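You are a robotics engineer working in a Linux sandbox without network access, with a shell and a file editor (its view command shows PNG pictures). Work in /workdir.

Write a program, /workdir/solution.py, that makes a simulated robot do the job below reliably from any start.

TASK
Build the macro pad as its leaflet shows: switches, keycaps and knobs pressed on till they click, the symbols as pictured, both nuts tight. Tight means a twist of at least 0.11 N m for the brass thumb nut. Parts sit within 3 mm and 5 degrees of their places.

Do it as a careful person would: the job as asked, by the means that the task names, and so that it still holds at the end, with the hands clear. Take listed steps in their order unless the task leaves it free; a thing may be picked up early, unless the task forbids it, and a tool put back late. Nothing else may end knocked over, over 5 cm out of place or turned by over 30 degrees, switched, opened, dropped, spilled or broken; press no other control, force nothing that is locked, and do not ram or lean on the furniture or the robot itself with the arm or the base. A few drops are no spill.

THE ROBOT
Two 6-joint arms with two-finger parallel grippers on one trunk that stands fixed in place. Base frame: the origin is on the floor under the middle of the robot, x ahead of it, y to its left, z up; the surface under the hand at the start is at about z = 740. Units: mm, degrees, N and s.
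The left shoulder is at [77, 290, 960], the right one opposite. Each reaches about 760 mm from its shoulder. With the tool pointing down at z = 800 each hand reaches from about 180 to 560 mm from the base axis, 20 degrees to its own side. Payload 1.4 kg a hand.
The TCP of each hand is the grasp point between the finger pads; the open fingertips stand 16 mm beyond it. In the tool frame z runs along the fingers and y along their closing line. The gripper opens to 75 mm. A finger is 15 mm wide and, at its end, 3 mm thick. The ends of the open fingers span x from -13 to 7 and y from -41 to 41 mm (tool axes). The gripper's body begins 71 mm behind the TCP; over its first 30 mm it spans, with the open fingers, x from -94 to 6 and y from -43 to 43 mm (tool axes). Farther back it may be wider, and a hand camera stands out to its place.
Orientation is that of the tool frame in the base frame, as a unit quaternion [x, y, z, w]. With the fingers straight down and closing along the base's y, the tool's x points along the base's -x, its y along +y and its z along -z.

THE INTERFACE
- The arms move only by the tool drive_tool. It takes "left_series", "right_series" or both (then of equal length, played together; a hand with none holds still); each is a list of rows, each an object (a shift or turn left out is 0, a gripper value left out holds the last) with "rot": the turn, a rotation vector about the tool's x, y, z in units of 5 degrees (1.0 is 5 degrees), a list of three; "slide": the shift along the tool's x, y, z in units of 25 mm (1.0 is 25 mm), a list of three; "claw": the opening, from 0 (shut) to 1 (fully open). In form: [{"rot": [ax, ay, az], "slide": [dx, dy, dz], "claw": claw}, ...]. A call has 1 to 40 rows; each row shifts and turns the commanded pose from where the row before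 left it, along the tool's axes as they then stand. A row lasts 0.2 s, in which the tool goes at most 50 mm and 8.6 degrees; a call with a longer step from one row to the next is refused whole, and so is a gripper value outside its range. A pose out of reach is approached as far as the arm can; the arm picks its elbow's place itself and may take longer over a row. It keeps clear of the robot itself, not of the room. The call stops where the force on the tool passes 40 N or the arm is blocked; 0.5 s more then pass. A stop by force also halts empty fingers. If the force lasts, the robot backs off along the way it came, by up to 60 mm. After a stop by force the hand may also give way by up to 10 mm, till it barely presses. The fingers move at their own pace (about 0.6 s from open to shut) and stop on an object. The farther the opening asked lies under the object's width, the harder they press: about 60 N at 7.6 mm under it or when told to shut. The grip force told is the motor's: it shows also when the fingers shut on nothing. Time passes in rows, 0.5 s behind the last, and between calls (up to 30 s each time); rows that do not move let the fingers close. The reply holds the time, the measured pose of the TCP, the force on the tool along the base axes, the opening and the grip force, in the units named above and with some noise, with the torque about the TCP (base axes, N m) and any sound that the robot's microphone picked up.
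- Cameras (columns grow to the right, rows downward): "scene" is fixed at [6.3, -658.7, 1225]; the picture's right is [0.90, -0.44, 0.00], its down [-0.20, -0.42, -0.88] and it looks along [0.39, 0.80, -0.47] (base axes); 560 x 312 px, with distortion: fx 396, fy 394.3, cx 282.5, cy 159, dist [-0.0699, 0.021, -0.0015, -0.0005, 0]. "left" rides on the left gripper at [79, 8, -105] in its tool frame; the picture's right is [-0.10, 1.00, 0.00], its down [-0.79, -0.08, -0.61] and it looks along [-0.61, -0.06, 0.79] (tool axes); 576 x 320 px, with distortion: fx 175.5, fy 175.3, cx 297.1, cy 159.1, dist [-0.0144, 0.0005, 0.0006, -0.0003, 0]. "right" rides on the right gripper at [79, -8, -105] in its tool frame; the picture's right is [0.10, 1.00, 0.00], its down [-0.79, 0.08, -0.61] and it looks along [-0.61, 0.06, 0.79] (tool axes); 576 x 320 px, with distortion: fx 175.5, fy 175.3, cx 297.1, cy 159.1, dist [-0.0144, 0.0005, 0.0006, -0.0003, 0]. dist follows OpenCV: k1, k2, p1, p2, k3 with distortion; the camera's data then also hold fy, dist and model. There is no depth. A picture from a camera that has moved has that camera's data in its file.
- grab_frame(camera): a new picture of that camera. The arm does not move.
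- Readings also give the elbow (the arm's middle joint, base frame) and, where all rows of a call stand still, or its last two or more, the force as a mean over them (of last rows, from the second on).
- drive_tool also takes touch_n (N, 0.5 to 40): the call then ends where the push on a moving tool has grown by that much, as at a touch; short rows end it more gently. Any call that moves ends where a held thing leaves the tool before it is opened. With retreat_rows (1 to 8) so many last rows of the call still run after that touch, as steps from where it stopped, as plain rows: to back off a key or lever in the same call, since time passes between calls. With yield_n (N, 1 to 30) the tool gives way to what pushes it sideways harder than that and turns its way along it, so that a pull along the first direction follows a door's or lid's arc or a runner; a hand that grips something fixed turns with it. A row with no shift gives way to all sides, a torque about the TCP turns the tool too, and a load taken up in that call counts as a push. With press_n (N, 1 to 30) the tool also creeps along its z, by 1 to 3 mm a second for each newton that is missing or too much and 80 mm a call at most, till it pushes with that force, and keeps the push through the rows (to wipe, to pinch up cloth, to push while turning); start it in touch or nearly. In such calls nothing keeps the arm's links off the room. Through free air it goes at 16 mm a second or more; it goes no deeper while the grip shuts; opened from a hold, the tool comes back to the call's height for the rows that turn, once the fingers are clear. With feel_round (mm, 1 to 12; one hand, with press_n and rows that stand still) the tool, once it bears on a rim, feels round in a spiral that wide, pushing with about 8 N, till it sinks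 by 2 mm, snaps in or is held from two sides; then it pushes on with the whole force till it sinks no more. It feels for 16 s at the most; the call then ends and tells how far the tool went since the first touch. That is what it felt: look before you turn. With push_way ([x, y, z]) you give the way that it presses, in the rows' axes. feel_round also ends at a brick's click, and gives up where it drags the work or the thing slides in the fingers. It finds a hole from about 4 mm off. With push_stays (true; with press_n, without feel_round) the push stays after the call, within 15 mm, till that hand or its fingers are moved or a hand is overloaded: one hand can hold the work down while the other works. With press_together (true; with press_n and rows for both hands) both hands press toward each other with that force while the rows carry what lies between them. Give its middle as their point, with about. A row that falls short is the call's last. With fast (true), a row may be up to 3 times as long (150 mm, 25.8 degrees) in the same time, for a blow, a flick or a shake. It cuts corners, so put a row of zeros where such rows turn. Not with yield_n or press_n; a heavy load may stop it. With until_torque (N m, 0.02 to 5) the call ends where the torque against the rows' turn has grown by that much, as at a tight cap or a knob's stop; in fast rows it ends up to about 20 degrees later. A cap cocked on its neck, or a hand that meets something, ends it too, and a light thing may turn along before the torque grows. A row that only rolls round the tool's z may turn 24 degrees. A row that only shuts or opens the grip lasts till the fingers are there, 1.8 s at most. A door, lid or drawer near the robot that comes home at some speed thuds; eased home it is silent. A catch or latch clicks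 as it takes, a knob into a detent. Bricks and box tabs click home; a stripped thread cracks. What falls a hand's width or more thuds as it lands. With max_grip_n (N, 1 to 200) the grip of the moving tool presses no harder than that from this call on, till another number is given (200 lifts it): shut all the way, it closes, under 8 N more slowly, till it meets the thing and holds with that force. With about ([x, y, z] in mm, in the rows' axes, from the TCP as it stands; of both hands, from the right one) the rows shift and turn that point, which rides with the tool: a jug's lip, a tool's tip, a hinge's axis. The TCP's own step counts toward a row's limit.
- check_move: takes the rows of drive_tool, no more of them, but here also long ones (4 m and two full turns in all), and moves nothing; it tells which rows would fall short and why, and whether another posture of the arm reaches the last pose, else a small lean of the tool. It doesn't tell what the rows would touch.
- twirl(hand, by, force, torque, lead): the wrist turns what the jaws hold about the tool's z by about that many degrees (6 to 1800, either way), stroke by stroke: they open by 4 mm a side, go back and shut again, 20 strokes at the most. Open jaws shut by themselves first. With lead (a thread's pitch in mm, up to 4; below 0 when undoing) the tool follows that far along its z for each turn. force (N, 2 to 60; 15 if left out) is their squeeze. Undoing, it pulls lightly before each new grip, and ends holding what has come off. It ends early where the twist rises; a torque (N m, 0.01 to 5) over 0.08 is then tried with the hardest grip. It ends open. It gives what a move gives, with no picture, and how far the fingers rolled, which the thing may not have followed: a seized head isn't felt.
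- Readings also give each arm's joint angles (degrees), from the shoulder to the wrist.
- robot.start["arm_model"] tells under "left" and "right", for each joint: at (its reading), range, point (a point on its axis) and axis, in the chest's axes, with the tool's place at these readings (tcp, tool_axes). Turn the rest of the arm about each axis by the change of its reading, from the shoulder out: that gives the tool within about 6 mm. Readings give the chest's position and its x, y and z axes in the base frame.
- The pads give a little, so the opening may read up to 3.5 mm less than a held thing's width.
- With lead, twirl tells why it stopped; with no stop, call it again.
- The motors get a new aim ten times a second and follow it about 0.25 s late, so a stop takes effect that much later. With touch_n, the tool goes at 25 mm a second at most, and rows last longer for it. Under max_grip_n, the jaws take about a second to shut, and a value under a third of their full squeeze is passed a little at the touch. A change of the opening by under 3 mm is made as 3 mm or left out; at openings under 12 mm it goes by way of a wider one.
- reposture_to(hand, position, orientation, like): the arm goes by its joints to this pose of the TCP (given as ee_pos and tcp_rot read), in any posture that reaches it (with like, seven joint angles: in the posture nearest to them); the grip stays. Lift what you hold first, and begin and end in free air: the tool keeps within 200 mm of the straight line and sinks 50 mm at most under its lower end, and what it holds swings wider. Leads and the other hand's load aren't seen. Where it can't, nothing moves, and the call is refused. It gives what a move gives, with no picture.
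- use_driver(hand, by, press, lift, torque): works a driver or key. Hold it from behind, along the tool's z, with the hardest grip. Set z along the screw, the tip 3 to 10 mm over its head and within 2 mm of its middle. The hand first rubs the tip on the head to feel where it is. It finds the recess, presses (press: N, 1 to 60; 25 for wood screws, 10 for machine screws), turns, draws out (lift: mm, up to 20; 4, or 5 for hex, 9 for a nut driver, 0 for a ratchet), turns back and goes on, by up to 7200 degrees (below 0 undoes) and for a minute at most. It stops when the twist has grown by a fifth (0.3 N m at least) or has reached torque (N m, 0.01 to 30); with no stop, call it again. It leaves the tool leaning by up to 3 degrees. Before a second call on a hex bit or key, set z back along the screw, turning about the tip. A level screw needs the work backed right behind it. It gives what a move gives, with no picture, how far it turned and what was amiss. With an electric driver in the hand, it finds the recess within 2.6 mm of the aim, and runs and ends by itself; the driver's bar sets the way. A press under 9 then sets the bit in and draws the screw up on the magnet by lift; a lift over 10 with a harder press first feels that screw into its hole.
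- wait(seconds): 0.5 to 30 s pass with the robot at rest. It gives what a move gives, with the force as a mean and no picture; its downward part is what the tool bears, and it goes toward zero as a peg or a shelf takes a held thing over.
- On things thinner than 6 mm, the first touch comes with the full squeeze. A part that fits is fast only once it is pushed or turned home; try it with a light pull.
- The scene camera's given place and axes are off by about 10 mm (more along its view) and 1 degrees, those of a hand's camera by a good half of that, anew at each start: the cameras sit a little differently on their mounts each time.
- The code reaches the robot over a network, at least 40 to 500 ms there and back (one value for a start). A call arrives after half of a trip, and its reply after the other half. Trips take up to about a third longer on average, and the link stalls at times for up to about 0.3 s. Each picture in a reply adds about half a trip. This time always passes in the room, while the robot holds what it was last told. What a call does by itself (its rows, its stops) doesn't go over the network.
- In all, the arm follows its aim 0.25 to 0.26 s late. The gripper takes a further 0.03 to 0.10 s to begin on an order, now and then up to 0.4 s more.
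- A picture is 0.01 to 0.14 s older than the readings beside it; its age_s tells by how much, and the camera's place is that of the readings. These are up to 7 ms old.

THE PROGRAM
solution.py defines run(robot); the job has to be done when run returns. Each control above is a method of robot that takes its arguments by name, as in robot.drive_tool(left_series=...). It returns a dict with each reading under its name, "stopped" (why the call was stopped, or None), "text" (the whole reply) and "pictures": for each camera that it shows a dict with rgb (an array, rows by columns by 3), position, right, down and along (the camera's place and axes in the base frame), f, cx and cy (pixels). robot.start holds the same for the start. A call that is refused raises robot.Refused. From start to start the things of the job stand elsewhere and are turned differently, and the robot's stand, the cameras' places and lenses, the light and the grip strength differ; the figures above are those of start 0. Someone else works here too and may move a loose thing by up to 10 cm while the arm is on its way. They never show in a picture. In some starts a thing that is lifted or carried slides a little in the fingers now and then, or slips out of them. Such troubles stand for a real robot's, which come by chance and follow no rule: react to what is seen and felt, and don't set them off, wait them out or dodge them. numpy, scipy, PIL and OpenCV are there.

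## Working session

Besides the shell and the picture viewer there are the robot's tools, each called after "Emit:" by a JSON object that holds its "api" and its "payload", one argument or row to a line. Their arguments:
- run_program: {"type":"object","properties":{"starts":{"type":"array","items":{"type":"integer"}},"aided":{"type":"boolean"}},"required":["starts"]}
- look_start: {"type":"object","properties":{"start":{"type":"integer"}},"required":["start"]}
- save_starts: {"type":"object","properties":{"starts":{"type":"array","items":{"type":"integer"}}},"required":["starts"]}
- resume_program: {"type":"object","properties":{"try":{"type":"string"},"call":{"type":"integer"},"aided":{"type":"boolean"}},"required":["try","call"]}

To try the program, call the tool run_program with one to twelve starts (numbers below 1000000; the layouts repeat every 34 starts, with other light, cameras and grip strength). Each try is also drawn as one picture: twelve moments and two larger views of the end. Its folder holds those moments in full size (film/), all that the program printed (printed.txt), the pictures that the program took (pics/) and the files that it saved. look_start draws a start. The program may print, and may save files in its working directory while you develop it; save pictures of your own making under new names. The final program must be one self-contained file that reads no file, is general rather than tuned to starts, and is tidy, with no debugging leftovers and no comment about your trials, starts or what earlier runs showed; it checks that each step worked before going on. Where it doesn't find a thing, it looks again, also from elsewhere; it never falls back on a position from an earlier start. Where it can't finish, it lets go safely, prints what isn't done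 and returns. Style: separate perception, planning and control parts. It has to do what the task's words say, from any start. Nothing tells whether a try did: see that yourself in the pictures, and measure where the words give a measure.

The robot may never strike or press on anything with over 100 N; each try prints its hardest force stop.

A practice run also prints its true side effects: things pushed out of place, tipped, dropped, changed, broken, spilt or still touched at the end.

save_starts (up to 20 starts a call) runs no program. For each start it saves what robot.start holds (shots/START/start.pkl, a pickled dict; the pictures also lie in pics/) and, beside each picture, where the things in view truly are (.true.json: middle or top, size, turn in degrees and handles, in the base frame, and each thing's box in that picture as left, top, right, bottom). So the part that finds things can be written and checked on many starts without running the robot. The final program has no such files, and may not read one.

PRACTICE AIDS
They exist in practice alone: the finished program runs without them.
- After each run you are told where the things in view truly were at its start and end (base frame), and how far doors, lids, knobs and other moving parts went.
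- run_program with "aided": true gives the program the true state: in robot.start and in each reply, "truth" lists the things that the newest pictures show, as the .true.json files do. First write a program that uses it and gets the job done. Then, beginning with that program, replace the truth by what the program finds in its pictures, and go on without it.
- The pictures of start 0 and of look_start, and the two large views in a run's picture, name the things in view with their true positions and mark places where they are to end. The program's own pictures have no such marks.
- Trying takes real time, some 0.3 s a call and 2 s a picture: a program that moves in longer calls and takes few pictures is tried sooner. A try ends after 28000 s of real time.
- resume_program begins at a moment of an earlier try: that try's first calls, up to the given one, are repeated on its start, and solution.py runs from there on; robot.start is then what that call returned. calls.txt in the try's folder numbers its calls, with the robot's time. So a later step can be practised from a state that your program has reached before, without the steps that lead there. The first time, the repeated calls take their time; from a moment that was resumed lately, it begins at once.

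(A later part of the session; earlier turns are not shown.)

```bash
cd /workdir; cat src/i_cell.py src/f_survey.py; sed -n 1,130p src/g_planning.py
```

```text
# =============================================================================
# Control: both arms and what is known of the room
# =============================================================================
def planar(shift, turn_deg):
    return spread((shift, shift, 0.01), (0.002, 0.002, turn_deg))


class Cell:
    """Takes pictures and keeps the poses of the hands, the case and the frame up to date."""

    def __init__(self, robot):
        self.robot = robot
        self.leaflet = Leaflet()
        self.arms = [Arm(robot, hand, self.leaflet) for hand in HANDS]
        self.parts, self.lights = [], {}
        self.framed = False
        self.board = Body(board_edges())
        self.case = Body(case_edges(), pose(p=(CASE_X, 0, CASE_HEIGHT)), planar(1, 0.4),
                         [box(np.eye(4), (*-PLATE, -CASE_HEIGHT), (*PLATE, 0))])
        self.frame = Body(frame_edges(), pose(p=(FRAME_X, 0, RAIL_HEIGHT)), planar(1, 0.4), frame_boxes())

    def use(self, arm):
        """Makes room for one arm to work."""
        self.arms[1 - self.arms.index(arm)].park()
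        arm.parked = False

    def loose(self, kind=None):
        return [part for part in self.parts if not part.seat and kind in (None, part.kind)]

    def count(self, kind):
        return sum(part.kind is kind for part in self.parts)

    def forget(self, part):
        self.parts = [other for other in self.parts if other is not part]

    def fixtures(self):
        """The board, then all else but the leaflet and the small parts, as boxes."""
        frame = slab(self.frame.pose, PLATE, -RAIL_HEIGHT, FRAME_HEIGHT)
        return board_boxes() + posts(self.case.pose) + self.case.solids()[:1] + [frame]

    def solids(self, but=None):
        """All that a hand could run into, the board first."""
        return ([(T, half, 0) for T, half in self.fixtures()] + [self.leaflet.solid]
                + [part.solid() for part in self.parts if part is not but])

    def floor(self, points):
        """The height on which a part would lie at these points."""
        height = ground(points)
        level = np.concatenate([np.asarray(points, float)[..., :2], height[..., None]], -1)
        for body, top in ((self.case, 0), (self.frame, FRAME_HEIGHT)):
            over = inside(apply(inverse(body.pose), level), PLATE)
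            height = np.where(over, np.maximum(height, body.pose[2, 3] + top), height)
        return height

    def snap(self, arm):
        reply = self.robot.grab_frame(camera=arm.hand)
        log("frame", arm, reply)
        return Picture(reply["pictures"][arm.hand])

    def mask(self, arm, picture):
        picture.pose = arm.model.mount
        for hull in hand_hulls(arm.opening):
            picture.hide(hull)

    def locate(self, arm, picture, widen=0.0, least=0.45):
        """Fits the camera's pose, and those of the case and the frame, to a picture. Tells whether they suit it."""
        predicted, covariance, H = arm.model.predict(arm.q, arm.lead)
        covariance = 2 * covariance + spread(0.5 + widen, 0.15 + widen / 4)
        bodies = [self.board, self.case] + [self.frame] * (not self.framed and arm.held is not self.frame)
        sigma = np.sqrt(np.diag(covariance) + np.diag(self.case.covariance) * (1, 1, 1, 0, 0, 0))
        reach = np.clip(2.5 * picture.K[0, 0] * (sigma[:3].max() / max(predicted[2, 3], 100) + sigma[3:].max()), 4, 36)
        before, hidden = [body.pose for body in bodies], picture.hidden.copy()
        screens = [part.solid()[:2] for part in self.parts if part is not arm.held]
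        if arm.held is self.frame:
            screens.append(box(arm.tool @ arm.hold, (*-PLATE - 1.5, 0), (*PLATE + 1.5, FRAME_HEIGHT)))
        elif arm.held:
            picture.pose = arm.model.mount
            picture.hide(apply(arm.hold, 1.1 * arm.held.kind.points))
        picture.pose = predicted
        fit = EdgeFit(picture, covariance, bodies, screens).run(reach)
        picture.hidden = hidden
        strays = [body for body in bodies[1:] if body.seen > 70 and body.found < body.least * body.seen]
        steady = [body for body in bodies if body not in strays]
        suits = sum(body.found for body in steady) > least * (sum(body.seen for body in steady) + 10)
        log("locate", picture, suits, [(body.found, body.seen) for body in bodies], difference(predicted, picture.pose))
        for body, T in zip(bodies[1:], before[1:]):
            if suits and body in steady:
                body.covariance = fit.block(body) + planar(0.05, 0.02)
                body.lost &= body.found < 40
            else:
                near = distance(picture.eye, (T, np.r_[PLATE, 0], 0)) < 200
                body.pose, body.lost = T, body.lost or suits and near
        if suits:
            arm.model.learn(H, difference(predicted, picture.pose), covariance, fit.block(picture))
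        else:
            picture.pose = predicted
        self.follow_case()
        return suits

    def look(self, arm):
        picture = self.snap(arm)
        self.mask(arm, picture)
        if not self.locate(arm, picture) and self.board.seen > 40:
            self.locate(arm, picture, 5)
        picture.scenery = scenery(self.case.pose, self.frame.pose)
        picture.usual_light = self.lights.get(arm.hand, picture.usual_light)
        self.lights[arm.hand] = mat_colour(picture)
        return picture

    def follow_case(self):
        """What is on the case goes with it."""
        if self.framed:
            self.frame.pose = self.case.pose
        for part in self.parts:
            if part.seat:
                part.pose = part.seat.at(part.seat.home)

    def update_case(self):
        """The edges that the case shows, with what has been put on it."""
        filled = [part.seat.y for part in self.parts if part.seat]
        self.case.edges = case_edges([i for i, y in enumerate(SOCKETS_Y) if y not in filled])
        if self.framed:
            self.case.edges = frame_edges(False)
            self.case.boxes = self.case.boxes[:1] + frame_boxes()
        self.follow_case()

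    def doubt_case(self, shift):
        self.case.covariance = self.case.covariance + planar(shift, shift / 2)


# =============================================================================
# Perception: what lies on the table
# =============================================================================
class TopView:
    """A grid over the table on which pictures are laid, to find spots that differ from all round them."""
    CELL = 2.5

    def __init__(self, ground):
        x, y = np.arange(-280, 360, self.CELL), np.arange(-500, 501, self.CELL)
        xy = np.stack(np.meshgrid(x, y, indexing="ij"), -1)
        self.points = np.dstack([xy, ground(xy) + 7])
        self.on_board = (np.abs(xy) < BOARD).all(-1)
        self.by_board = ~self.on_board & (np.abs(xy) < BOARD + 70).all(-1)
        self.grain = np.where((np.abs(xy) < MAT - 8).all(-1)[..., None], (0.25, 0.1, 0.16), (0.45, 0.13, 0.22))
        self.weight, self.contrast, self.foreign = np.zeros((3, *xy.shape[:2]))

    def _visible(self, picture, uv, solids):
        own = picture.hidden.copy()
        for T, half in solids:
            for piece in pieces(T, half):
                if picture.local(piece)[:, 2].min() > 10:
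                    picture.hide(piece)
        visible, picture.hidden = picture.shows(uv), own
        return visible

    def add(self, picture, solids):
        """Lays in one picture; what the known solids cover in it is left out."""
        uv, ray = picture.project(self.points), picture.eye - self.points
        far = np.linalg.norm(ray, axis=-1)
        valid = (picture.local(self.points)[..., 2] > 50) & (far < 480) & (ray[..., 2] > 0.42 * far)
        valid &= self._visible(picture, uv, solids)
        red, green, blue = np.moveaxis(np.log(picture.sample(np.clip(uv, -9, 999)) + 12), -1, 0)
        colours = np.dstack([(red + green + blue) / 3, red - green - 0.45 * (red - blue), red - blue])
        usual = np.zeros(valid.shape, bool)
        for area in (self.on_board, self.by_board):
            if (valid & area).sum() > 200:
                odd = (colours - np.median(colours[valid & area], 0)) / (0.9, 0.13, 0.2)
                usual |= (np.linalg.norm(odd, axis=-1) < 1) & (self.on_board | (area is self.by_board))
        contrast, sides = np.full(valid.shape, 3.0), np.zeros(valid.shape)
        for way in np.array([(1, 0), (-1, 0), (0, 1), (0, -1)]):
            gap = np.max([np.where(np.roll(valid, k * way, (0, 1)), np.linalg.norm(
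                (colours - np.roll(colours, k * way, (0, 1))) / self.grain, axis=-1), -1) for k in (9, 14)], 0)
            contrast, sides = np.minimum(contrast, np.where(gap < 0, 3, gap)), sides + (gap >= 0)
        weight = valid * (sides >= 3) * (300 / far) ** 2 * ray[..., 2] / far
        self.weight += weight
        self.contrast += weight * contrast
        self.foreign += weight * ~usual

    def spots(self, least=0.6):
        """The places that stand out, the clearest first; wide areas that are neither mat nor wood are left out."""
        def disc(radius):
            return cv2.getStructuringElement(cv2.MORPH_ELLIPSE, (2 * round(radius / self.CELL) + 1,) * 2)

        foreign = ((self.foreign >= 0.5 * self.weight) & ~self.on_board).astype(np.uint8)
        foreign = cv2.erode(cv2.morphologyEx(foreign, cv2.MORPH_CLOSE, disc(5)), disc(28))
        score = cv2.GaussianBlur(self.contrast, (0, 0), 1.6) / (cv2.GaussianBlur(self.weight, (0, 0), 1.6) + 0.3)
        excluded = cv2.dilate(foreign & (self.weight > 0), disc(45)) > 0
        peaks = (score == cv2.dilate(score, disc(9))) & (score > least) & ~excluded
        order = np.argsort(-score[peaks])
        return list(zip(score[peaks][order], self.points[peaks][order]))


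def pieces(T, half, longest=45.0):
    """The corners of a box, cut into pieces short enough for the lens to keep their edges straight."""
    cuts = [np.linspace(-size, size, int(size / longest) + 2) for size in half]
    return [apply(T, corners((cuts[0][i], cuts[1][j], cuts[2][k]), (cuts[0][i + 1], cuts[1][j + 1], cuts[2][k + 1])))
            for i, j, k in np.ndindex(*[len(cut) - 1 for cut in cuts])]


def find_slab(pictures, level, evidence, template, middle, yaws, reach):
    """Finds a large flat thing. `evidence` turns a picture's colours at this level into numbers, and `template`
    tells what they should be at points in the thing's own frame. Returns the pose that suits them best."""
    cell, size = 4.0, 85
    steps = np.arange(-size - round(reach / cell), size + round(reach / cell) + 1) * cell
    points = np.dstack([*np.meshgrid(middle[0] + steps, middle[1] + steps, indexing="ij"),
                        np.full((len(steps),) * 2, level)])
    total = np.zeros(points.shape[:2], np.float32)
    for picture in pictures:
        uv = picture.project(points)
        valid = picture.shows(uv) & (picture.local(points)[..., 2] > 50)
        if valid.any():
            total[valid] += evidence(picture, picture.sample(np.clip(uv, -9, 999))[valid])
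    local = np.dstack(np.meshgrid(*[np.arange(-size, size + 1) * cell] * 2, indexing="ij"))
    scores = np.array([cv2.matchTemplate(total, template(local @ rot_z(yaw)[:2, :2]).astype(np.float32), cv2.TM_CCORR)
                       for yaw in yaws])
    best, i, j = np.unravel_index(scores.argmax(), scores.shape)
    return pose(rot_z(yaws[best]), points[i + size, j + size])


def inside(points, half, middle=(0, 0)):
    return (np.abs(points[..., :2] - middle) < half).all(-1)


def find_board(pictures, table_z):
    """The board's pose in the base frame, roughly: a cool mat on warm wood, with the orange frame on it."""
    def warmth(_, colours):
        value = np.log((colours[:, 0] + 6) / (colours[:, 2] + 6))
        return np.clip(value - np.quantile(value, 0.7), -0.45, 0.8) + 0.2

    def template(points):
        return (inside(points, BOARD + 36) - 2.0 * inside(points, MAT)) + 3 * inside(points, PLATE, (FRAME_X, 0))

    T = find_slab(pictures, table_z + 8 - TABLE_Z, warmth, template, (440, 0), np.arange(-20, 21, 2.0), 220)
    return raised(T, -8)


def find_frame(pictures, last):
    """The wooden frame's pose from its colour, near the last one."""
    def orange(picture, colours):
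        return np.clip(shades(colours, mat_colour(picture))[:, 0], 0.3, 0.6) - 0.35

    def template(points):
        return 2.0 * inside(points, PLATE) - inside(points, PLATE + 14) - 2 * inside(points, WINDOW, (0, WINDOW_Y))

    yaws = yaw_of(last) + np.arange(-180, 180, 3.0)
    top = find_slab(pictures, last[2, 3] + FRAME_HEIGHT, orange, template, last[:2, 3], yaws, 160)
    return raised(top, -FRAME_HEIGHT)


def find_case(pictures, last):
    """The bare case's pose from its darkness, near the last one."""
    def dark(picture, colours):
        return np.clip(-shades(colours, mat_colour(picture))[:, 2], 0.1, 0.5) - 0.2

    def template(points):
        return 2.0 * inside(points, PLATE) - inside(points, PLATE + 14)

    yaws = yaw_of(last) + np.arange(-60, 61, 2.0)
    return raised(find_slab(pictures, last[2, 3] - 6, dark, template, last[:2, 3], yaws, 120), 6)


def find_leaflet(pictures):
    """The leaflet's foot and yaw, from the edges where its pale paper meets the warm wood."""
    width = LEAFLET[0]
    border = np.array([(0, y, 0, 0, 0, -1) for y in np.linspace(10 - width, width - 10, 24)]
                      + [(0, side * width, z, 0, side, 0) for side in (-1, 1) for z in np.linspace(10, 90, 9)])
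    grid = np.array(np.meshgrid(range(-9, 10), range(-9, 10), np.arange(-5, 6) * 0.35)).reshape(3, -1).T
    best = np.array([BOARD[0] + 110, 0, 0])
    for step in (9, 2):
        trials = best + step * grid
        axes = Rotation.from_euler("ZY", np.c_[trials[:, 2], 0 * trials[:, 2] + LEAFLET_LEAN], degrees=True).as_matrix()
        feet = np.c_[trials[:, :2], 0 * trials[:, 2] + TABLE_Z][:, None]
        inner, outer = ((border[:, :3] + side * (1 + step) * border[:, 3:]) @ axes.transpose(0, 2, 1) + feet
                        for side in (-1, 1))
        score = np.zeros(len(trials))
        for picture in pictures:
            warmth = cv2.GaussianBlur(np.log((picture.rgb[..., 0] + 6) / (picture.rgb[..., 2] + 6)), (0, 0), 1)
            a, b = picture.project(inner), picture.project(outer)
            change = picture.sample(np.clip(b, -9, 999), warmth) - picture.sample(np.clip(a, -9, 999), warmth)
            score += (np.clip(change, -0.1, 0.3) * picture.shows(a) * picture.shows(b)).sum(1)
        best = trials[score.argmax()]
    return best[:2], best[2]


# =============================================================================
# Planning: how to take a part, and where to put it down on the way
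# =============================================================================
YAWS = np.arange(-180, 180, 15.0)
LEANS = np.array([-35, -25, -12, 0, 10, 20, 30, 38, 45.0])
DOWN = np.array([[tool_down(yaw, lean) for lean in LEANS] for yaw in YAWS])
HOVER = 22.0
REGRASP_COST = 9.0
BULK = np.vstack([corners(*piece) for piece in (PALM, SLIDEWAY, CAMERA, WRIST)])
OUTER = np.vstack([BULK, corners((-4, -41, 0), (7, 41, 16)), (0, 0, -270)])


def hand_points(opening):
    """Points on the hand's surface, close together near the fingertips, and the room that each needs."""
    points = []
    for z in (16, 13, 10, 7, 3, -1, -6, -12, -22, -35, -50):
        back, thick = (np.interp(-z, -FINGER[:, 0], FINGER[:, i]) for i in (1, 2))
        across = np.linspace(back, FINGER_FRONT, 5 if z > 0 else 6)
        points += [(x, side * (opening / 2 + t), z) for x in across for side in (-1, 1) for t in (0, thick)]
    points += [(x, y, -64) for x in np.linspace(-94, 8, 6) for y in np.linspace(-47, 47, 5)]
    points = np.vstack([points, BULK])
    return points, np.clip(0.06 * (np.linalg.norm(points - (0, 0, FINGER_TIP), axis=1) - 20), 0, 7)


def outer_points(tools):
    """The corners of the hand in one pose or in each of a stack."""
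    return OUTER @ np.swapaxes(tools[..., :3, :3], -1, -2) + tools[..., None, :3, 3]


class Leaflet:
    """The leaflet behind the board, a sheet that leans back from its foot. Till it has been seen,
    it is taken to stand close to the board."""

    def __init__(self):
        self.stand((BOARD[0] + 60, 0), 0)

    def stand(self, foot, yaw):
        width, height = LEAFLET
        self.pose = pose(rot_z(yaw) @ rot_y(LEAFLET_LEAN), (*foot, TABLE_Z))
        self.normal = -self.pose[:3, 0]
        self.sheet = box(self.pose, (-3, -width - 4, 0), (3, width + 4, height))
        self.solid = (*box(self.pose, (-2, -width - 6, -60), (150, width + 6, height + 5)), 0)

    def room(self, tools):
        return distance(outer_points(tools), self.solid).min(-1)


class Part:
    """A small part, the seat that it has been put in, if any, and whether it is `fast` there. One that is `lost`
    needs a new look. The `guesses` are what it might be: (merit, kind, pose), its own kind first."""

    def __init__(self, guesses):
        (_, self.kind, self.pose), self.guesses = guesses[0], guesses
        self.seat, self.fast, self.lost, self.presses = None, False, False, 0
        self.votes = np.zeros(len(lookalikes(self.kind, self.pose)))

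    @property
    def upright(self):
        return tilt_of(self.pose) < 10

    def vote(self, picture):
        """Weighs in one more picture which way the part faces. Tells whether that turned it."""
        ways = lookalikes(self.kind, self.pose)
        if len(ways) == 1 or len(ways) != len(self.votes):
            return False
        self.votes += picture_votes(picture, self.kind, self.pose)
        best = self.votes.argmax()
        self.pose, self.votes = ways[best], np.roll(self.votes, -best)
        return best != 0

    @property
    def legible(self):
        return (self.votes[0] - self.votes[1:] > 45).all()

    def solid(self):
        half = 6.5 if self.kind is SWITCH and self.seat else self.kind.width / 2
        return self.pose, np.array([half, half, self.kind.height / 2]), 1.5 if self.kind.period else half


class Seat:
    """A place on the case. The part's underside is at the height `mouth` as it enters and has found its way
    once it is `sunk` lower. The `forces` press it down to `home`; a nut is screwed down instead."""
    SIZES = {"switch": (0.0, 1.1, -6.0, (15,)), "keycap": (9.8, 1.0, 7.0, (14, 22)),
             "nut": (STUD_HEIGHT, 1.7, FRAME_HEIGHT, ()), "knob": (SHAFT_HEIGHT, 0.9, 6.5, (12, 20, 28))}
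    YAW = -90.0

    def __init__(self, case, kind, y):
        self.case, self.kind, self.y = case, kind, y
        self.mouth, self.sunk, self.home, self.forces = self.SIZES[kind.family]

    def at(self, height):
        return self.case.pose @ pose(rot_z(self.YAW), (0, self.y, height + self.kind.height / 2))

    def bears(self, part):
        return part.upright and np.linalg.norm((part.pose[:3, 3] - self.at(0)[:3, 3])[:2]) < 3.5


def distance(points, solid):
    """How far points lie outside a box whose upright edges are rounded."""
    T, half, radius = solid
    out = np.abs((points - T[:3, 3]) @ T[:3, :3]) - half
    for a, b, rounding in ((0, 1, radius), (0, 2, 0)):
        u, v = out[..., a] + rounding, out[..., b] + rounding
        out[..., a] = np.hypot(np.maximum(u, 0), np.maximum(v, 0)) + np.minimum(np.maximum(u, v), 0) - rounding
    return out[..., 0]


def clearance(tools, opening, solids, care=1.0):
    """The spare room between the hand and the table or these solids, for each of a stack of tool poses."""
    local, room = hand_points(opening)
    room = care * room
    points = local @ tools[:, :3, :3].transpose(0, 2, 1) + tools[:, None, :3, 3]
    least = (points[..., 2] - TABLE_Z - room).min(1)
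    tops = np.array([T[:3, 3] + np.abs(T[2, :3]) @ half * UP for T, half, _ in solids]).reshape(-1, 3)
    for piece in (PALM, CAMERA):
        gaps = distance((tops - tools[:, None, :3, 3]) @ tools[:, :3, :3], (*box(np.eye(4), *piece), 0))
        least = np.minimum(least, gaps.min(1, initial=99) - 2 - room.max())
    for solid in solids:
        T, half, _ = solid
        near = np.linalg.norm(points[..., :2] - T[:2, 3], axis=-1) < np.linalg.norm(half) + 15
        near &= points[..., 2] < T[2, 3] + np.abs(T[2, :3]) @ half + 15
        gaps = np.full(near.shape, 15.0)
        gaps[near] = distance(points[near], solid)
        least = np.minimum(least, (gaps - room).min(1))
    return least


def room_cost(room):
```

```bash
cd /workdir; cat src/k_skills.py src/b_models.py
```

```text
# =============================================================================
# Control: taking, putting down and fitting
# =============================================================================
class Handling:
    """The moves of one hand with one thing."""
    GRIP_N = 35.0

    def __init__(self, cell, arm):
        self.cell, self.arm = cell, arm
        cell.use(arm)

    def look(self):
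        picture = self.cell.look(self.arm)
        picture.shade = 0.5
        return picture

    def align(self, goal, across, along, point=(0, 0, 10), rounds=3, see=None):
        """Corrects and looks in turn, till the hand is seen at the pose that `goal()` gives."""
        for _ in range(rounds):
            self.arm.settle(goal(), across, along, point, 8)
            picture = self.look()
            if see:
                see(picture)
            if self.arm.settle(goal(), 1.25 * across, 1.25 * along, point, 0):
                break
        return picture

    def follow_part(self, picture, part, slack):
        """Refines the pose of a part that lies about. Returns what it explains of the picture."""
        moves, limits = freedoms(part.kind, part.pose, False, (slack, slack, 0.02), 3.0)
        if tilt_of(part.pose) % 180 > 10:
            moves, limits = np.vstack([moves[:3], np.r_[0, 0, 0, np.radians(2.5) * UP]]), np.r_[limits[:3], 1.0]
        gain, part.pose = fit_part([Patch(picture, part.pose[:3, 3])], part.kind, part.pose, moves, limits)
        return gain

    def confirm(self, picture, part):
        """Makes sure that the part still lies as it did."""
        _, _, rival = recognise([picture], [part.kind], part.pose[:3, 3], 7.5, self.cell.floor)[0]
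        tries = []
        for start in (part.pose, shifted(part.pose, (rival[:3, 3] - part.pose[:3, 3]) * (1, 1, 0))):
            part.pose = start
            tries.append((self.follow_part(picture, part, 3.0), part.pose))
        gain, part.pose = tries[int(tries[1][0] > 1.25 * tries[0][0] + 30)]
        patch = Patch(picture, part.pose[:3, 3], 22)
        own, other = (patch.explain(part.kind, T)[0] for T in (part.pose, rival))
        log("hover", gain, own, other, 0, part.pose, rival, picture)
        if gain < 40 or other > 1.25 * own + 30:
            raise Missing(f"the {part.kind.name} is not where it was")
        if part.vote(picture):
            raise Trouble(f"the {part.kind.name} faces another way than it seemed to")

    def take(self, part, grip):
        arm, kind = self.arm, part.kind
        level = inverse(part.pose) @ grip.tool
        arm.travel(raised(grip.tool, HOVER), grip.opening)
        part.lost = True
        self.confirm(self.look(), part)
        part.guesses = [(np.inf, kind, part.pose)]
        arm.settle(raised(part.pose @ level, HOVER), 2.0, 4.0, tries=4)
        for height, across, along in ((10, 0.9, 2.0), (0, 0.8, 0.6)):
            arm.slide(raised(part.pose @ level, height + 1), 4)
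            picture = self.align(lambda: raised(part.pose @ level, height), across, along, rounds=2,
                                 see=lambda picture: self.follow_part(picture, part, 1.5))
            if part.vote(picture):
                raise Trouble(f"the {kind.name} faces another way than it seemed to")
        miss = arm.error(part.pose @ level)
        if np.abs(miss[:3]).max() > 3.5:
            raise Trouble(f"the fingers do not get round the {kind.name}")
        arm.fingers(0, 2, max_grip_n=self.GRIP_N)
        hold = inverse(arm.tool) @ part.pose
        hold[1, 3] = 0
        if grip.square:
            hold[:3, :3] = squared(kind, hold[:3, :3])
        width = np.ptp(apply(hold, kind.points)[:, 1])
        log("closed", arm.opening, width, miss, hold[:3, 3], "wanted", grip.hold[:3, 3])
        if not width - (3.5 if grip.square else 6) < arm.opening < width + 1.5:
            arm.fingers(grip.opening, 2)
            raise Trouble(f"the {kind.name} does not lie well in the fingers")
        arm.held, arm.hold = part, hold
        arm.rise(HOVER)
        self.see_held(self.look())

    def see_held(self, picture, reach=4.0, level=False):
        """Refines the held part's pose in the hand: shifts it across the line of sight, or on the level, and
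        lets a keycap, with its sloping sides, roll between the pads. Returns how far it was shifted."""
        arm, kind = self.arm, self.arm.held.kind
        tool = picture.pose @ inverse(arm.model.mount)
        T, across = tool @ arm.hold, tool[:3, 1]
        way = unit(np.cross(across, UP if level else T[:3, 3] - picture.eye))
        roll = unit(np.cross(across, T[:3, 2])) * (kind.family == "keycap" and tilt_of(T) < 15)
        patch = Patch(picture, T[:3, 3], 19)
        steps = np.linspace(-reach, reach, 2 * int(reach / 0.8) + 1)
        best = max(steps, key=lambda step: patch.explain(kind, shifted(T, step * way))[0] - step ** 2)
        moves = np.array([np.r_[0.4 * way, 0, 0, 0], np.r_[0.4 * across, 0, 0, 0], np.r_[0, 0, 0, 0.04 * roll]])
        gain, seen = fit_part([patch], kind, shifted(T, best * way), moves, np.array([4.0, 1.2, 0.7]), 6)
        change = difference(T, seen) * (gain > 60)
        hold = inverse(tool) @ nudged(T, np.r_[(change[:3] @ way) * way, change[3:]])
        sides = apply(hold, kind.points)[:, 1]
        arm.hold = shifted(hold, (0, -(sides.min() + sides.max()) / 2, 0))
        log("   held", gain, change[:3] @ way, np.degrees(change[3:] @ roll), np.degrees(np.arcsin(arm.hold[1, 2])))
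        return abs(change[:3] @ way)

    def let_go(self, opening, lift=HOVER):
        self.arm.fingers(opening, 3)
        self.arm.held = None
        self.arm.rise(lift)

    def put_down(self, part, tool, opening):
        """Sets the held part down where it is with the tool in this pose."""
        arm, kind = self.arm, part.kind
        spot = (tool @ arm.hold)[:3, 3]

        def goal(height):
            T = resting(kind, tool[:3, :3] @ arm.hold[:3, :3], spot, self.cell.floor) @ inverse(arm.hold)
            return raised(T, height + max(0, self.cell.floor(spot) + 0.7 - apply(T, hand_points(0)[0])[:, 2].min()))

        arm.travel(goal(HOVER))
        self.see_held(self.look())
        arm.slide(goal(5), 5)
        self.align(lambda: goal(4), 2.5, 1.5, rounds=1)
        arm.slide(goal(0.5), 1.5)
        arm.settle(goal(0), 4.0, 0.6, tries=5)
        T = arm.tool @ arm.hold
        log("put", T, arm.error(goal(0)))
        part.lost = not part.upright or tilt_of(T) > 10
        level = exp_rot(np.cross(T[:3, 2], UP)) @ T[:3, :3]
        part.pose = T if part.lost else resting(kind, level, T[:3, 3], self.cell.floor)
        self.let_go(opening + 4)

    def push(self, force, point):
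        """Leans on a point of the hand from above with this force, and eases off."""
        arm = self.arm
        rest, load = arm.rest, arm.load(-force * UP, apply(arm.tool, point))
        arm.play([rest + share * load for share in (0.25, 0.5, 0.75, 1, 1, 1, 1, 0.6, 0.2)])


class CaseWork(Handling):
    """Moves that rely on where the case is."""

    def look(self):
        picture = super().look()
        if self.cell.case.lost:
            raise Missing("the case is not where it was")
        return picture


class Pecking(CaseWork):
    """Finds a narrow opening by touching down again and again, each time a little elsewhere."""
    SEARCH = [(0, 0)] * 4 + [0.42 * np.sqrt(i) * np.array([np.cos(2.4 * i), np.sin(2.4 * i)]) for i in range(2, 19)]

    def __init__(self, cell, arm):
        super().__init__(cell, arm)
        self.trim, self.pecks, self.clicks = np.zeros(6), 0, arm.clicks

    @property
    def clicked(self):
        return self.arm.clicks > self.clicks

    def peck(self, goal, point, depth=5.0):
        """One touch at the pose that `goal()` gives. Returns the picture after it and the miss of the point."""
        arm = self.arm
        arm.peck(goal(), self.trim, max(5.0, 3 - arm.error(goal(), point)[2]), depth)
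        self.cell.doubt_case(0.3)
        picture = self.look()
        miss = arm.error(goal())
        miss[:3] = (arm.error(goal(), point)[:3] - np.cross(miss[3:], arm.tool[:3, :3] @ point)) * (1, 1, 0)
        self.trim += np.clip(miss, -4, 4) * max(0.35, 1 / (1 + 0.7 * self.pecks))
        self.pecks += 1
        return picture, -arm.error(goal(), point)[:3]


class Fitting(Pecking):
    """Brings a held part into its seat."""

    def __init__(self, cell, arm, seat, yaw, lean):
        super().__init__(cell, arm)
        self.part, self.seat, self.kind, self.yaw, self.lean = arm.held, seat, seat.kind, yaw, lean

    @property
    def foot(self):
        return apply(self.arm.hold, (0, 0, -self.kind.height / 2))

    def axes(self):
        """The tool's axes that hold the part upright, or as nearly so as the arm reaches."""
        arm, R = self.arm, self.cell.case.pose[:3, :3] @ tool_down(self.yaw, self.lean)
        trials = np.array([exp_rot(share * np.cross(R @ arm.hold[:3, 2], UP)) @ R for share in (1, 0.7, 0.4, 0)])
        margins = arm.margin(tool_poses(trials, self.seat.at(self.seat.mouth + 6)[:3, 3], arm.hold[:3, 3]))
        return trials[np.minimum(margins, 8).argmax()]

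    def goal(self, height, aside=(0, 0)):
        """The tool's pose with the part this far from the seat's mouth."""
        middle = self.seat.at(self.seat.mouth + height)[:3, 3] + self.cell.case.pose[:3, :2] @ aside
        return tool_poses(self.axes(), middle, self.arm.hold[:3, 3])

    def flat_spot(self):
        """The nearest free place on the top round the seat: its height and its offset from the seat's mouth."""
        cell, seat = self.cell, self.seat
        height = FRAME_HEIGHT * cell.framed - seat.mouth
        asides = np.array([(x, y) for x in (-24, -21, -18, -15, 0, 15, 18, 21, 24) for y in range(-24, 25, 6)], float)
        asides = asides[np.abs(asides[:, 1] + seat.y) < PLATE[1] - 4]
        places = asides + (0, seat.y)
        rise = [part.solid() for part in cell.parts if part.seat]
        rise += [(*box(cell.case.pose, (-3.5, y - 3.5, 0), (3.5, y + 3.5, SHAFT_HEIGHT)), 3.5)
                 for y in STUDS_Y + SHAFTS_Y]
        points = apply(cell.case.pose, np.c_[places, np.full(len(places), 8.0)])
        room = np.min([distance(points, solid) for solid in rise], axis=0) - self.kind.width / 2
        room[inside(places, WINDOW + (4, 8), (0, WINDOW_Y))] = -9
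        tools = np.array([self.goal(height, aside) for aside in asides])
        room = np.minimum(room, clearance(tools, self.arm.opening + 1, rise) + 1)
        cost = 3 * np.maximum(3 - room, 0) + np.maximum(np.abs(asides[:, 0]) - 20, 0) / 2
        cost += np.linalg.norm(asides, axis=1) / 10 + reach_cost(self.arm, tools, 12, 20)
        return height, asides[cost.argmin()]

    def hop(self, aside=(0, 0)):
        """Goes over the things on the case to just above the seat, or above a place beside it."""
        arm = self.arm
        if (rise := arm.error(self.goal(16, aside), self.foot)[2]) > 6:
            arm.rise(rise)
        arm.slide(self.goal(16, aside), 4)
        arm.slide(self.goal(9, aside), 4)

    def gauge(self):
        """Sets the part down on a flat spot. That tells how far it stands out of the fingers, and the picture
        then tells where it lies between them."""
        arm, (height, aside) = self.arm, self.flat_spot()
        self.hop(aside)
        self.align(lambda: self.goal(9, aside), 1.5, 2.5, self.foot, 1)
        arm.slide(self.goal(height + 6, aside), 4)
        for touch in range(5):
            picture, miss = self.peck(lambda: self.goal(height, aside), self.foot, 7.0 if touch % 2 else 5.5)
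            sight = unit((arm.model.mount[:3, 3] - arm.hold[:3, 3]) * (1, 0, 1)) @ arm.tool[:3, :3].T
            shift = np.clip(-miss[2] * sight / max(sight[2], 0.2), -3, (3, 3, 4))
            arm.hold = shifted(arm.hold, shift @ arm.tool[:3, :3])
            self.see_held(picture, 3.2, True)
            log("gauge", aside, miss, arm.force[2], arm.hold[:3, 3], picture)
            if touch and abs(miss[2]) < 0.45:
                break
        self.hop()

    def press_in(self):
        """Presses the part down with the fingers that hold it. Tells whether it has gone in for good."""
        for force in self.seat.forces:
            if not self.clicked:
                self.push(force, self.foot)
        picture = self.look()
        depth = self.arm.error(self.goal(0), self.foot)[2]
        slip = self.see_held(picture, 3.2, True)
        enough = {"switch": 1.6, "nut": 2.2}.get(self.kind.family, self.seat.mouth - self.seat.home - 0.7)
        log("pressed", self.clicked, depth, slip, picture)
        return self.clicked or depth - slip > enough

    def enter(self):
        arm = self.arm
        arm.travel(arm.within_reach(self.goal(16)))
        self.see_held(self.look())
        self.gauge()
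        stretch = rot_z(self.yaw)[:2, :2] * (1 + max(self.lean, 0) / 40, 1)
        for count, aside in enumerate(np.array(self.SEARCH) @ stretch.T, 1):
            _, miss = self.peck(lambda: self.goal(0, aside), self.foot)
            log("peck", np.array(aside), miss, arm.force[2], self.clicked, _)
            sunk, astray = miss[2] < -self.seat.sunk, np.linalg.norm(miss[:2]) > 6
            if self.clicked or sunk and not astray and self.press_in():
                return
            if astray and (sunk or count % 3 == 0):
                self.trim, self.pecks = np.zeros(6), 0
                self.hop()
            elif sunk or count == 10:
                self.gauge()
        raise Trouble(f"the {self.kind.name} does not go in")

    def fit(self):
        """Takes the part into its seat and lets go. A nut is left standing on its thread."""
        self.enter()
        self.part.seat, self.part.lost, self.part.presses = self.seat, False, 0
        self.cell.update_case()
        self.let_go(self.kind.width + (8 if abs(wrap(self.yaw, 180)) > 45 else 3.5))
        self.part.fast = self.clicked and self.kind is not NUT


class Pressing(Pecking):
    """Presses a part home with the shut fingers."""
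    FORCES = (16, 24, 32)

    def press(self, seat, height, yaw, lean):
        """The part's underside is at this height. Tells whether it has clicked."""
        arm, case, tip = self.arm, self.cell.case, fingertip(lean)

        def goal(above=0.0):
            top = apply(case.pose, (0, seat.y, max(height, seat.home + 0.8) + seat.kind.height + above))
            return tool_poses(tool_down(yaw, lean), top, tip)

        arm.travel(arm.within_reach(goal(HOVER)))
        arm.fingers(0, 1, max_grip_n=15)
        arm.slide(goal(9), 4)
        self.align(lambda: goal(8), 1.5, 2.5, tip, 1)
        for force in self.FORCES:
            for _ in range(6):
                _, miss = self.peck(goal, tip, 3.0)
                log("top", force, miss)
                if np.linalg.norm(miss[:2]) < 1.6:
                    self.push(force, tip)
                    break
            if self.clicked:
                break
        arm.rise(HOVER)
        return self.clicked


# =============================================================================
# What the things look like (mm). The world frame lies in the middle of the
# board's top: x toward the leaflet, y along the board to the left, z up.
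# =============================================================================
TABLE_Z = -12.0
BOARD = np.array([120.0, 300.0])          # half sizes
MAT = np.array([114.0, 294.0])
PADS = [(75, 275), (75, 225), (75, 175), (10, 250), (10, 200)]
PAD_HALF, PAD_HEIGHT = 7.0, 3.5
RAILS_Y, RAIL = (-85.0, 85.0), np.array([28.0, 7.0])
FRAME_X, CASE_X = -60.0, 55.0             # where the kit's board carries them
LEAFLET, LEAFLET_LEAN = (210.0, 297.0), 26.0   # half its width and its height; degrees from the vertical

# The case's frame lies in the middle of its top, the wooden frame's in the middle of its underside.
PLATE = np.array([28.0, 133.0])
CASE_HEIGHT, CASE_FEET, FRAME_HEIGHT, RAIL_HEIGHT = 20.0, 1.5, 6.0, 10.0
SOCKETS_Y = 44.0 + 19.05 * np.array([2, 1, 0, -1, -2])
SOCKET_HALF = 7.2
SHAFTS_Y, SHAFT_HEIGHT = (-35.0, -75.0), 16.0
STUDS_Y, STUD_HEIGHT = (118.0, -118.0), 14.0
WINDOW_Y, WINDOW = 44.0, np.array([10.0, 48.1])

# A finger in the tool frame: its flat front, then (z, x of its back edge, thickness) from the tip upward.
FINGER_FRONT, FINGER_TIP, WIDEST = 7.0, 16.0, 75.0
FINGER = np.array([(16, -4, 2.85), (-12, -25, 7.7), (-47.6, -45, 21.9), (-62, -52, 25)])
PALM = np.array([(-94, -47, -135), (8, 47, -62)], float)
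SLIDEWAY = np.array([(-91, -63, -141), (3, 63, -101)], float)
CAMERA = np.array([(62, -26, -128), (98, 26, -92)], float)
WRIST = np.array([(-35, -35, -230), (35, 35, -135)], float)
PLINTH = (162.0, 872.0)                   # the front and the top of what the arms stand on, in the base frame
SHOULDER_ROOM = 88.0                      # how near the camera may come to its own arm's shoulder


def ground(points):
    """The height of the table, the board or one of its pads under these points."""
    xy = np.asarray(points, float)[..., :2]
    on_pad = (np.abs(xy[..., None, :] - PADS).max(-1) < PAD_HALF).any(-1)
    return np.where((np.abs(xy) < BOARD).all(-1), on_pad * PAD_HEIGHT, TABLE_Z)


def material(colour, brightness, tint, gloss=0.0, mirror=0.0):
    """Mean and inverse covariance of a face's colour, as a multiple of the mat's. A mirror may show the wood."""
    colour, wood = np.array(colour, float), mirror * np.array([0.3, -0.1, -0.45])
    varies = brightness ** 2 * np.outer(colour, colour) + np.outer(wood, wood) + gloss ** 2 + tint ** 2 * np.eye(3)
    return colour, np.linalg.inv(varies)


MATERIALS = {
    "ground": material((1, 1, 1), 3, 3),
    "black": material((0.35, 0.33, 0.33), 0.4, 0.05),
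    "hole": material((0.25, 0.2, 0.15), 0.5, 0.12),
    "milky": material((1.5, 1.35, 1.25), 0.35, 0.08),
    "stem": material((1.1, 0.35, 0.3), 0.35, 0.1, 0.1),
    "knurl": material((0.8, 0.48, 0.14), 0.8, 0.1, 0.1),
    "brass": material((1.3, 0.9, 0.3), 1.4, 0.15, 0.9),
    "steel wall": material((0.75, 0.75, 0.7), 0.6, 0.1, mirror=1.0),
    "steel rim": material((1.4, 1.3, 1.2), 0.7, 0.15, mirror=0.5),
    "steel": material((1.0, 0.93, 0.87), 1.1, 0.1, mirror=0.4),
    "bore": material((0.6, 0.56, 0.53), 1.0, 0.1, mirror=0.2),
    "ink": material((0.4, 0.35, 0.25), 0.5, 0.15),
    "paint": material((1.8, 1.7, 1.6), 0.3, 0.15),
    "white": material((1.6, 1.45, 1.35), 0.35, 0.08),
    "green": material((0.45, 0.95, 0.5), 0.35, 0.08, 0.1),
    "red": material((1.4, 0.35, 0.3), 0.35, 0.08, 0.1),
    "blue": material((0.35, 0.6, 1.1), 0.35, 0.08, 0.1),
    "yellow": material((1.7, 1.2, 0.25), 0.35, 0.1, 0.1),
}


# The middling colour of each kind of part against the mat's (see `shades`), and how much it varies.
LOOKS = {
    "switch": ((0.15, -0.07, -0.1), (0.09, 0.04, 0.3)),
    "nut": ((0.29, -0.91, -0.78), (0.05, 0.12, 0.2)),
    "knob": ((0.05, -0.03, 0.0), (0.03, 0.04, 0.3)),
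    "white keycap": ((0.06, -0.08, 0.25), (0.03, 0.035, 0.17)),
    "green keycap": ((-0.57, -0.43, -0.36), (0.11, 0.07, 0.25)),
    "red keycap": ((0.99, -0.13, -0.49), (0.16, 0.06, 0.25)),
    "blue keycap": ((-0.34, 0.43, -0.42), (0.1, 0.08, 0.25)),
    "yellow keycap": ((0.23, -1.08, -0.25), (0.05, 0.12, 0.15)),
}


def square(half, z):
    return np.array([(half, -half, z), (half, half, z), (-half, half, z), (-half, -half, z)], float)


def circle(radius, z, count=16):
    angles = np.linspace(0, 2 * np.pi, count, endpoint=False)
    radius *= 1 + 3.3 / count ** 2
    return np.c_[radius * np.cos(angles), radius * np.sin(angles), np.full(count, z)]


def walls(low, high, stuff):
    """The faces between two rings, as (corners, material)."""
    return [(np.array([low[i - 1], low[i], high[i], high[i - 1]]), stuff) for i in range(len(low))]


def block(low, high, stuff, ends=None):
    return walls(low, high, stuff) + [(low[::-1], ends or stuff), (high, ends or stuff)]


def sectors(ring, stuff, count=4):
    """A round, shiny top in pieces, as it is seldom lit evenly."""
    closed, step = np.vstack([ring, ring[:1]]), len(ring) // count
    return [(np.vstack([ring.mean(0), closed[i:i + step + 1]]), stuff) for i in range(0, len(ring), step)]


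def bar(left, right, half_left, half_right):
    """A piece of a symbol that is symmetric about the x axis."""
    return [(left, -half_left), (right, -half_right), (right, half_right), (left, half_left)]


class Kind:
    """A kind of small part: blocks stacked along z, the origin in the middle. `period` is the turn about z
    that leaves it as it was (0: any) and `tilts` are the ways in which it may lie."""
    LABELS = 255                          # those that no face takes are left for what lies round the part

    def __init__(self, name, family, count, height, width, period, tilts, faces):
        self.name, self.family, self.count, self.period, self.tilts = name, family, count, period, tilts
        self.height, self.width = height, width
        self.rests = [tilt for tilt in tilts if tilt % 180 == 0 or tilt > 60]
        faces = [(points - height / 2 * UP, stuff) for points, stuff in faces]
        self.points = np.vstack([points for points, _ in faces])
        ends = np.cumsum([len(points) for points, _ in faces])
        self.spans = [slice(a, b) for a, b in zip(np.r_[0, ends], ends)]
        self.middles = np.array([points.mean(0) for points, _ in faces])
        self.normals = unit([np.cross(np.roll(points, 1, 0), points).sum(0) for points, _ in faces])
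        stuffs = ["ground"] + [stuff for _, stuff in faces]
        self.labels = [stuffs.index(stuff) if stuff in ("ink", "paint") else i for i, stuff in enumerate(stuffs)][1:]
        stuffs += ["ground"] * (self.LABELS - len(stuffs))
        self.colours, self.firmness = (np.array([MATERIALS[stuff][i] for stuff in stuffs]) for i in (0, 1))

    def depth(self, R):
        """How far the lowest point lies under the middle."""
        return -(self.points @ R[2]).min()

    def attitudes(self):
        for tilt in self.tilts:
            upright = tilt % 180 == 0
            period = min(self.period, 90 if tilt else 360) if upright else 360
            for yaw in np.arange(0, period or 1, 15 if upright else 20):
                yield rot_z(yaw) @ rot_x(tilt)


def keycap(colour, stuff, *symbol):
    faces = block(square(8.9, 0.3), square(6.85, 12.7), colour) + [(square(2.4, 0)[::-1], "hole")]
    faces += [(np.c_[piece, np.full(len(piece), 12.8)], stuff) for piece in symbol]
    return Kind(f"{colour} keycap", "keycap", 1, 12.7, 18.0, 360, (0, 180, 100, 48), faces)


SWITCH = Kind("switch", "switch", 5, 16.0, 15.4, 90, (0, 80, 105, 35),
              block(square(6.1, 0), square(7.25, 7.6), "black") + block(square(7.25, 7.6), square(5.55, 12.7), "milky")
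              + [(square(3.4, 12.8), "stem")] + block(square(1.7, 12.8), square(1.7, 15.2), "stem"))
NUT = Kind("nut", "nut", 2, 14.0, 17.0, 0, (0, 180, 90, 45),
           block(circle(6, 0, 12), circle(6, 4, 12), "knurl", "brass")
           + block(circle(8.45, 4), circle(8.45, 14), "knurl", "brass")[:-1] + sectors(circle(8.45, 14), "brass")
           + [(circle(2.5, 14.1, 8), "hole"), (circle(2.5, -0.1, 8)[::-1], "hole")])
KNOB = Kind("knob", "knob", 2, 17.0, 21.5, 0, (0, 180, 88, 45),
            walls(circle(10.8, 0), circle(10.6, 16.1), "steel wall")
            + walls(circle(10.6, 16.1), circle(9.7, 17), "steel rim")
            + sectors(circle(9.7, 17), "steel") + sectors(circle(10.8, 0)[::-1], "steel")
            + sectors(circle(4.1, -0.1, 12)[::-1], "bore"))
# From left to right on the finished pad; each symbol stands upright when its x points to the right.
KEYCAPS = [keycap("white", "ink", bar(-3.4, -2.1, 3.2, 3.2), bar(-1.9, 3.3, 0, 3.2)),
           keycap("green", "paint", bar(-2.5, 4.3, 3.9, 0)),
           keycap("red", "paint", bar(-4.8, -2.6, 1.4, 1.4), bar(-2.6, 0.1, 1.4, 3.7), bar(1.1, 4.9, 0.75, 0.75)),
           keycap("blue", "paint", bar(-4.6, 1.5, 2.5, 2.5), bar(1.2, 4.7, 0, 2.5)),
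           keycap("yellow", "ink", [(-2.6, -3.6), (2.6, -3.6), (2.6, 0.2), (-2.6, 0.2)],
                  [(-4.1, 0.1), (4.1, 0.1), (0, 4.2)])]
KINDS = [SWITCH, NUT, KNOB] + KEYCAPS
```

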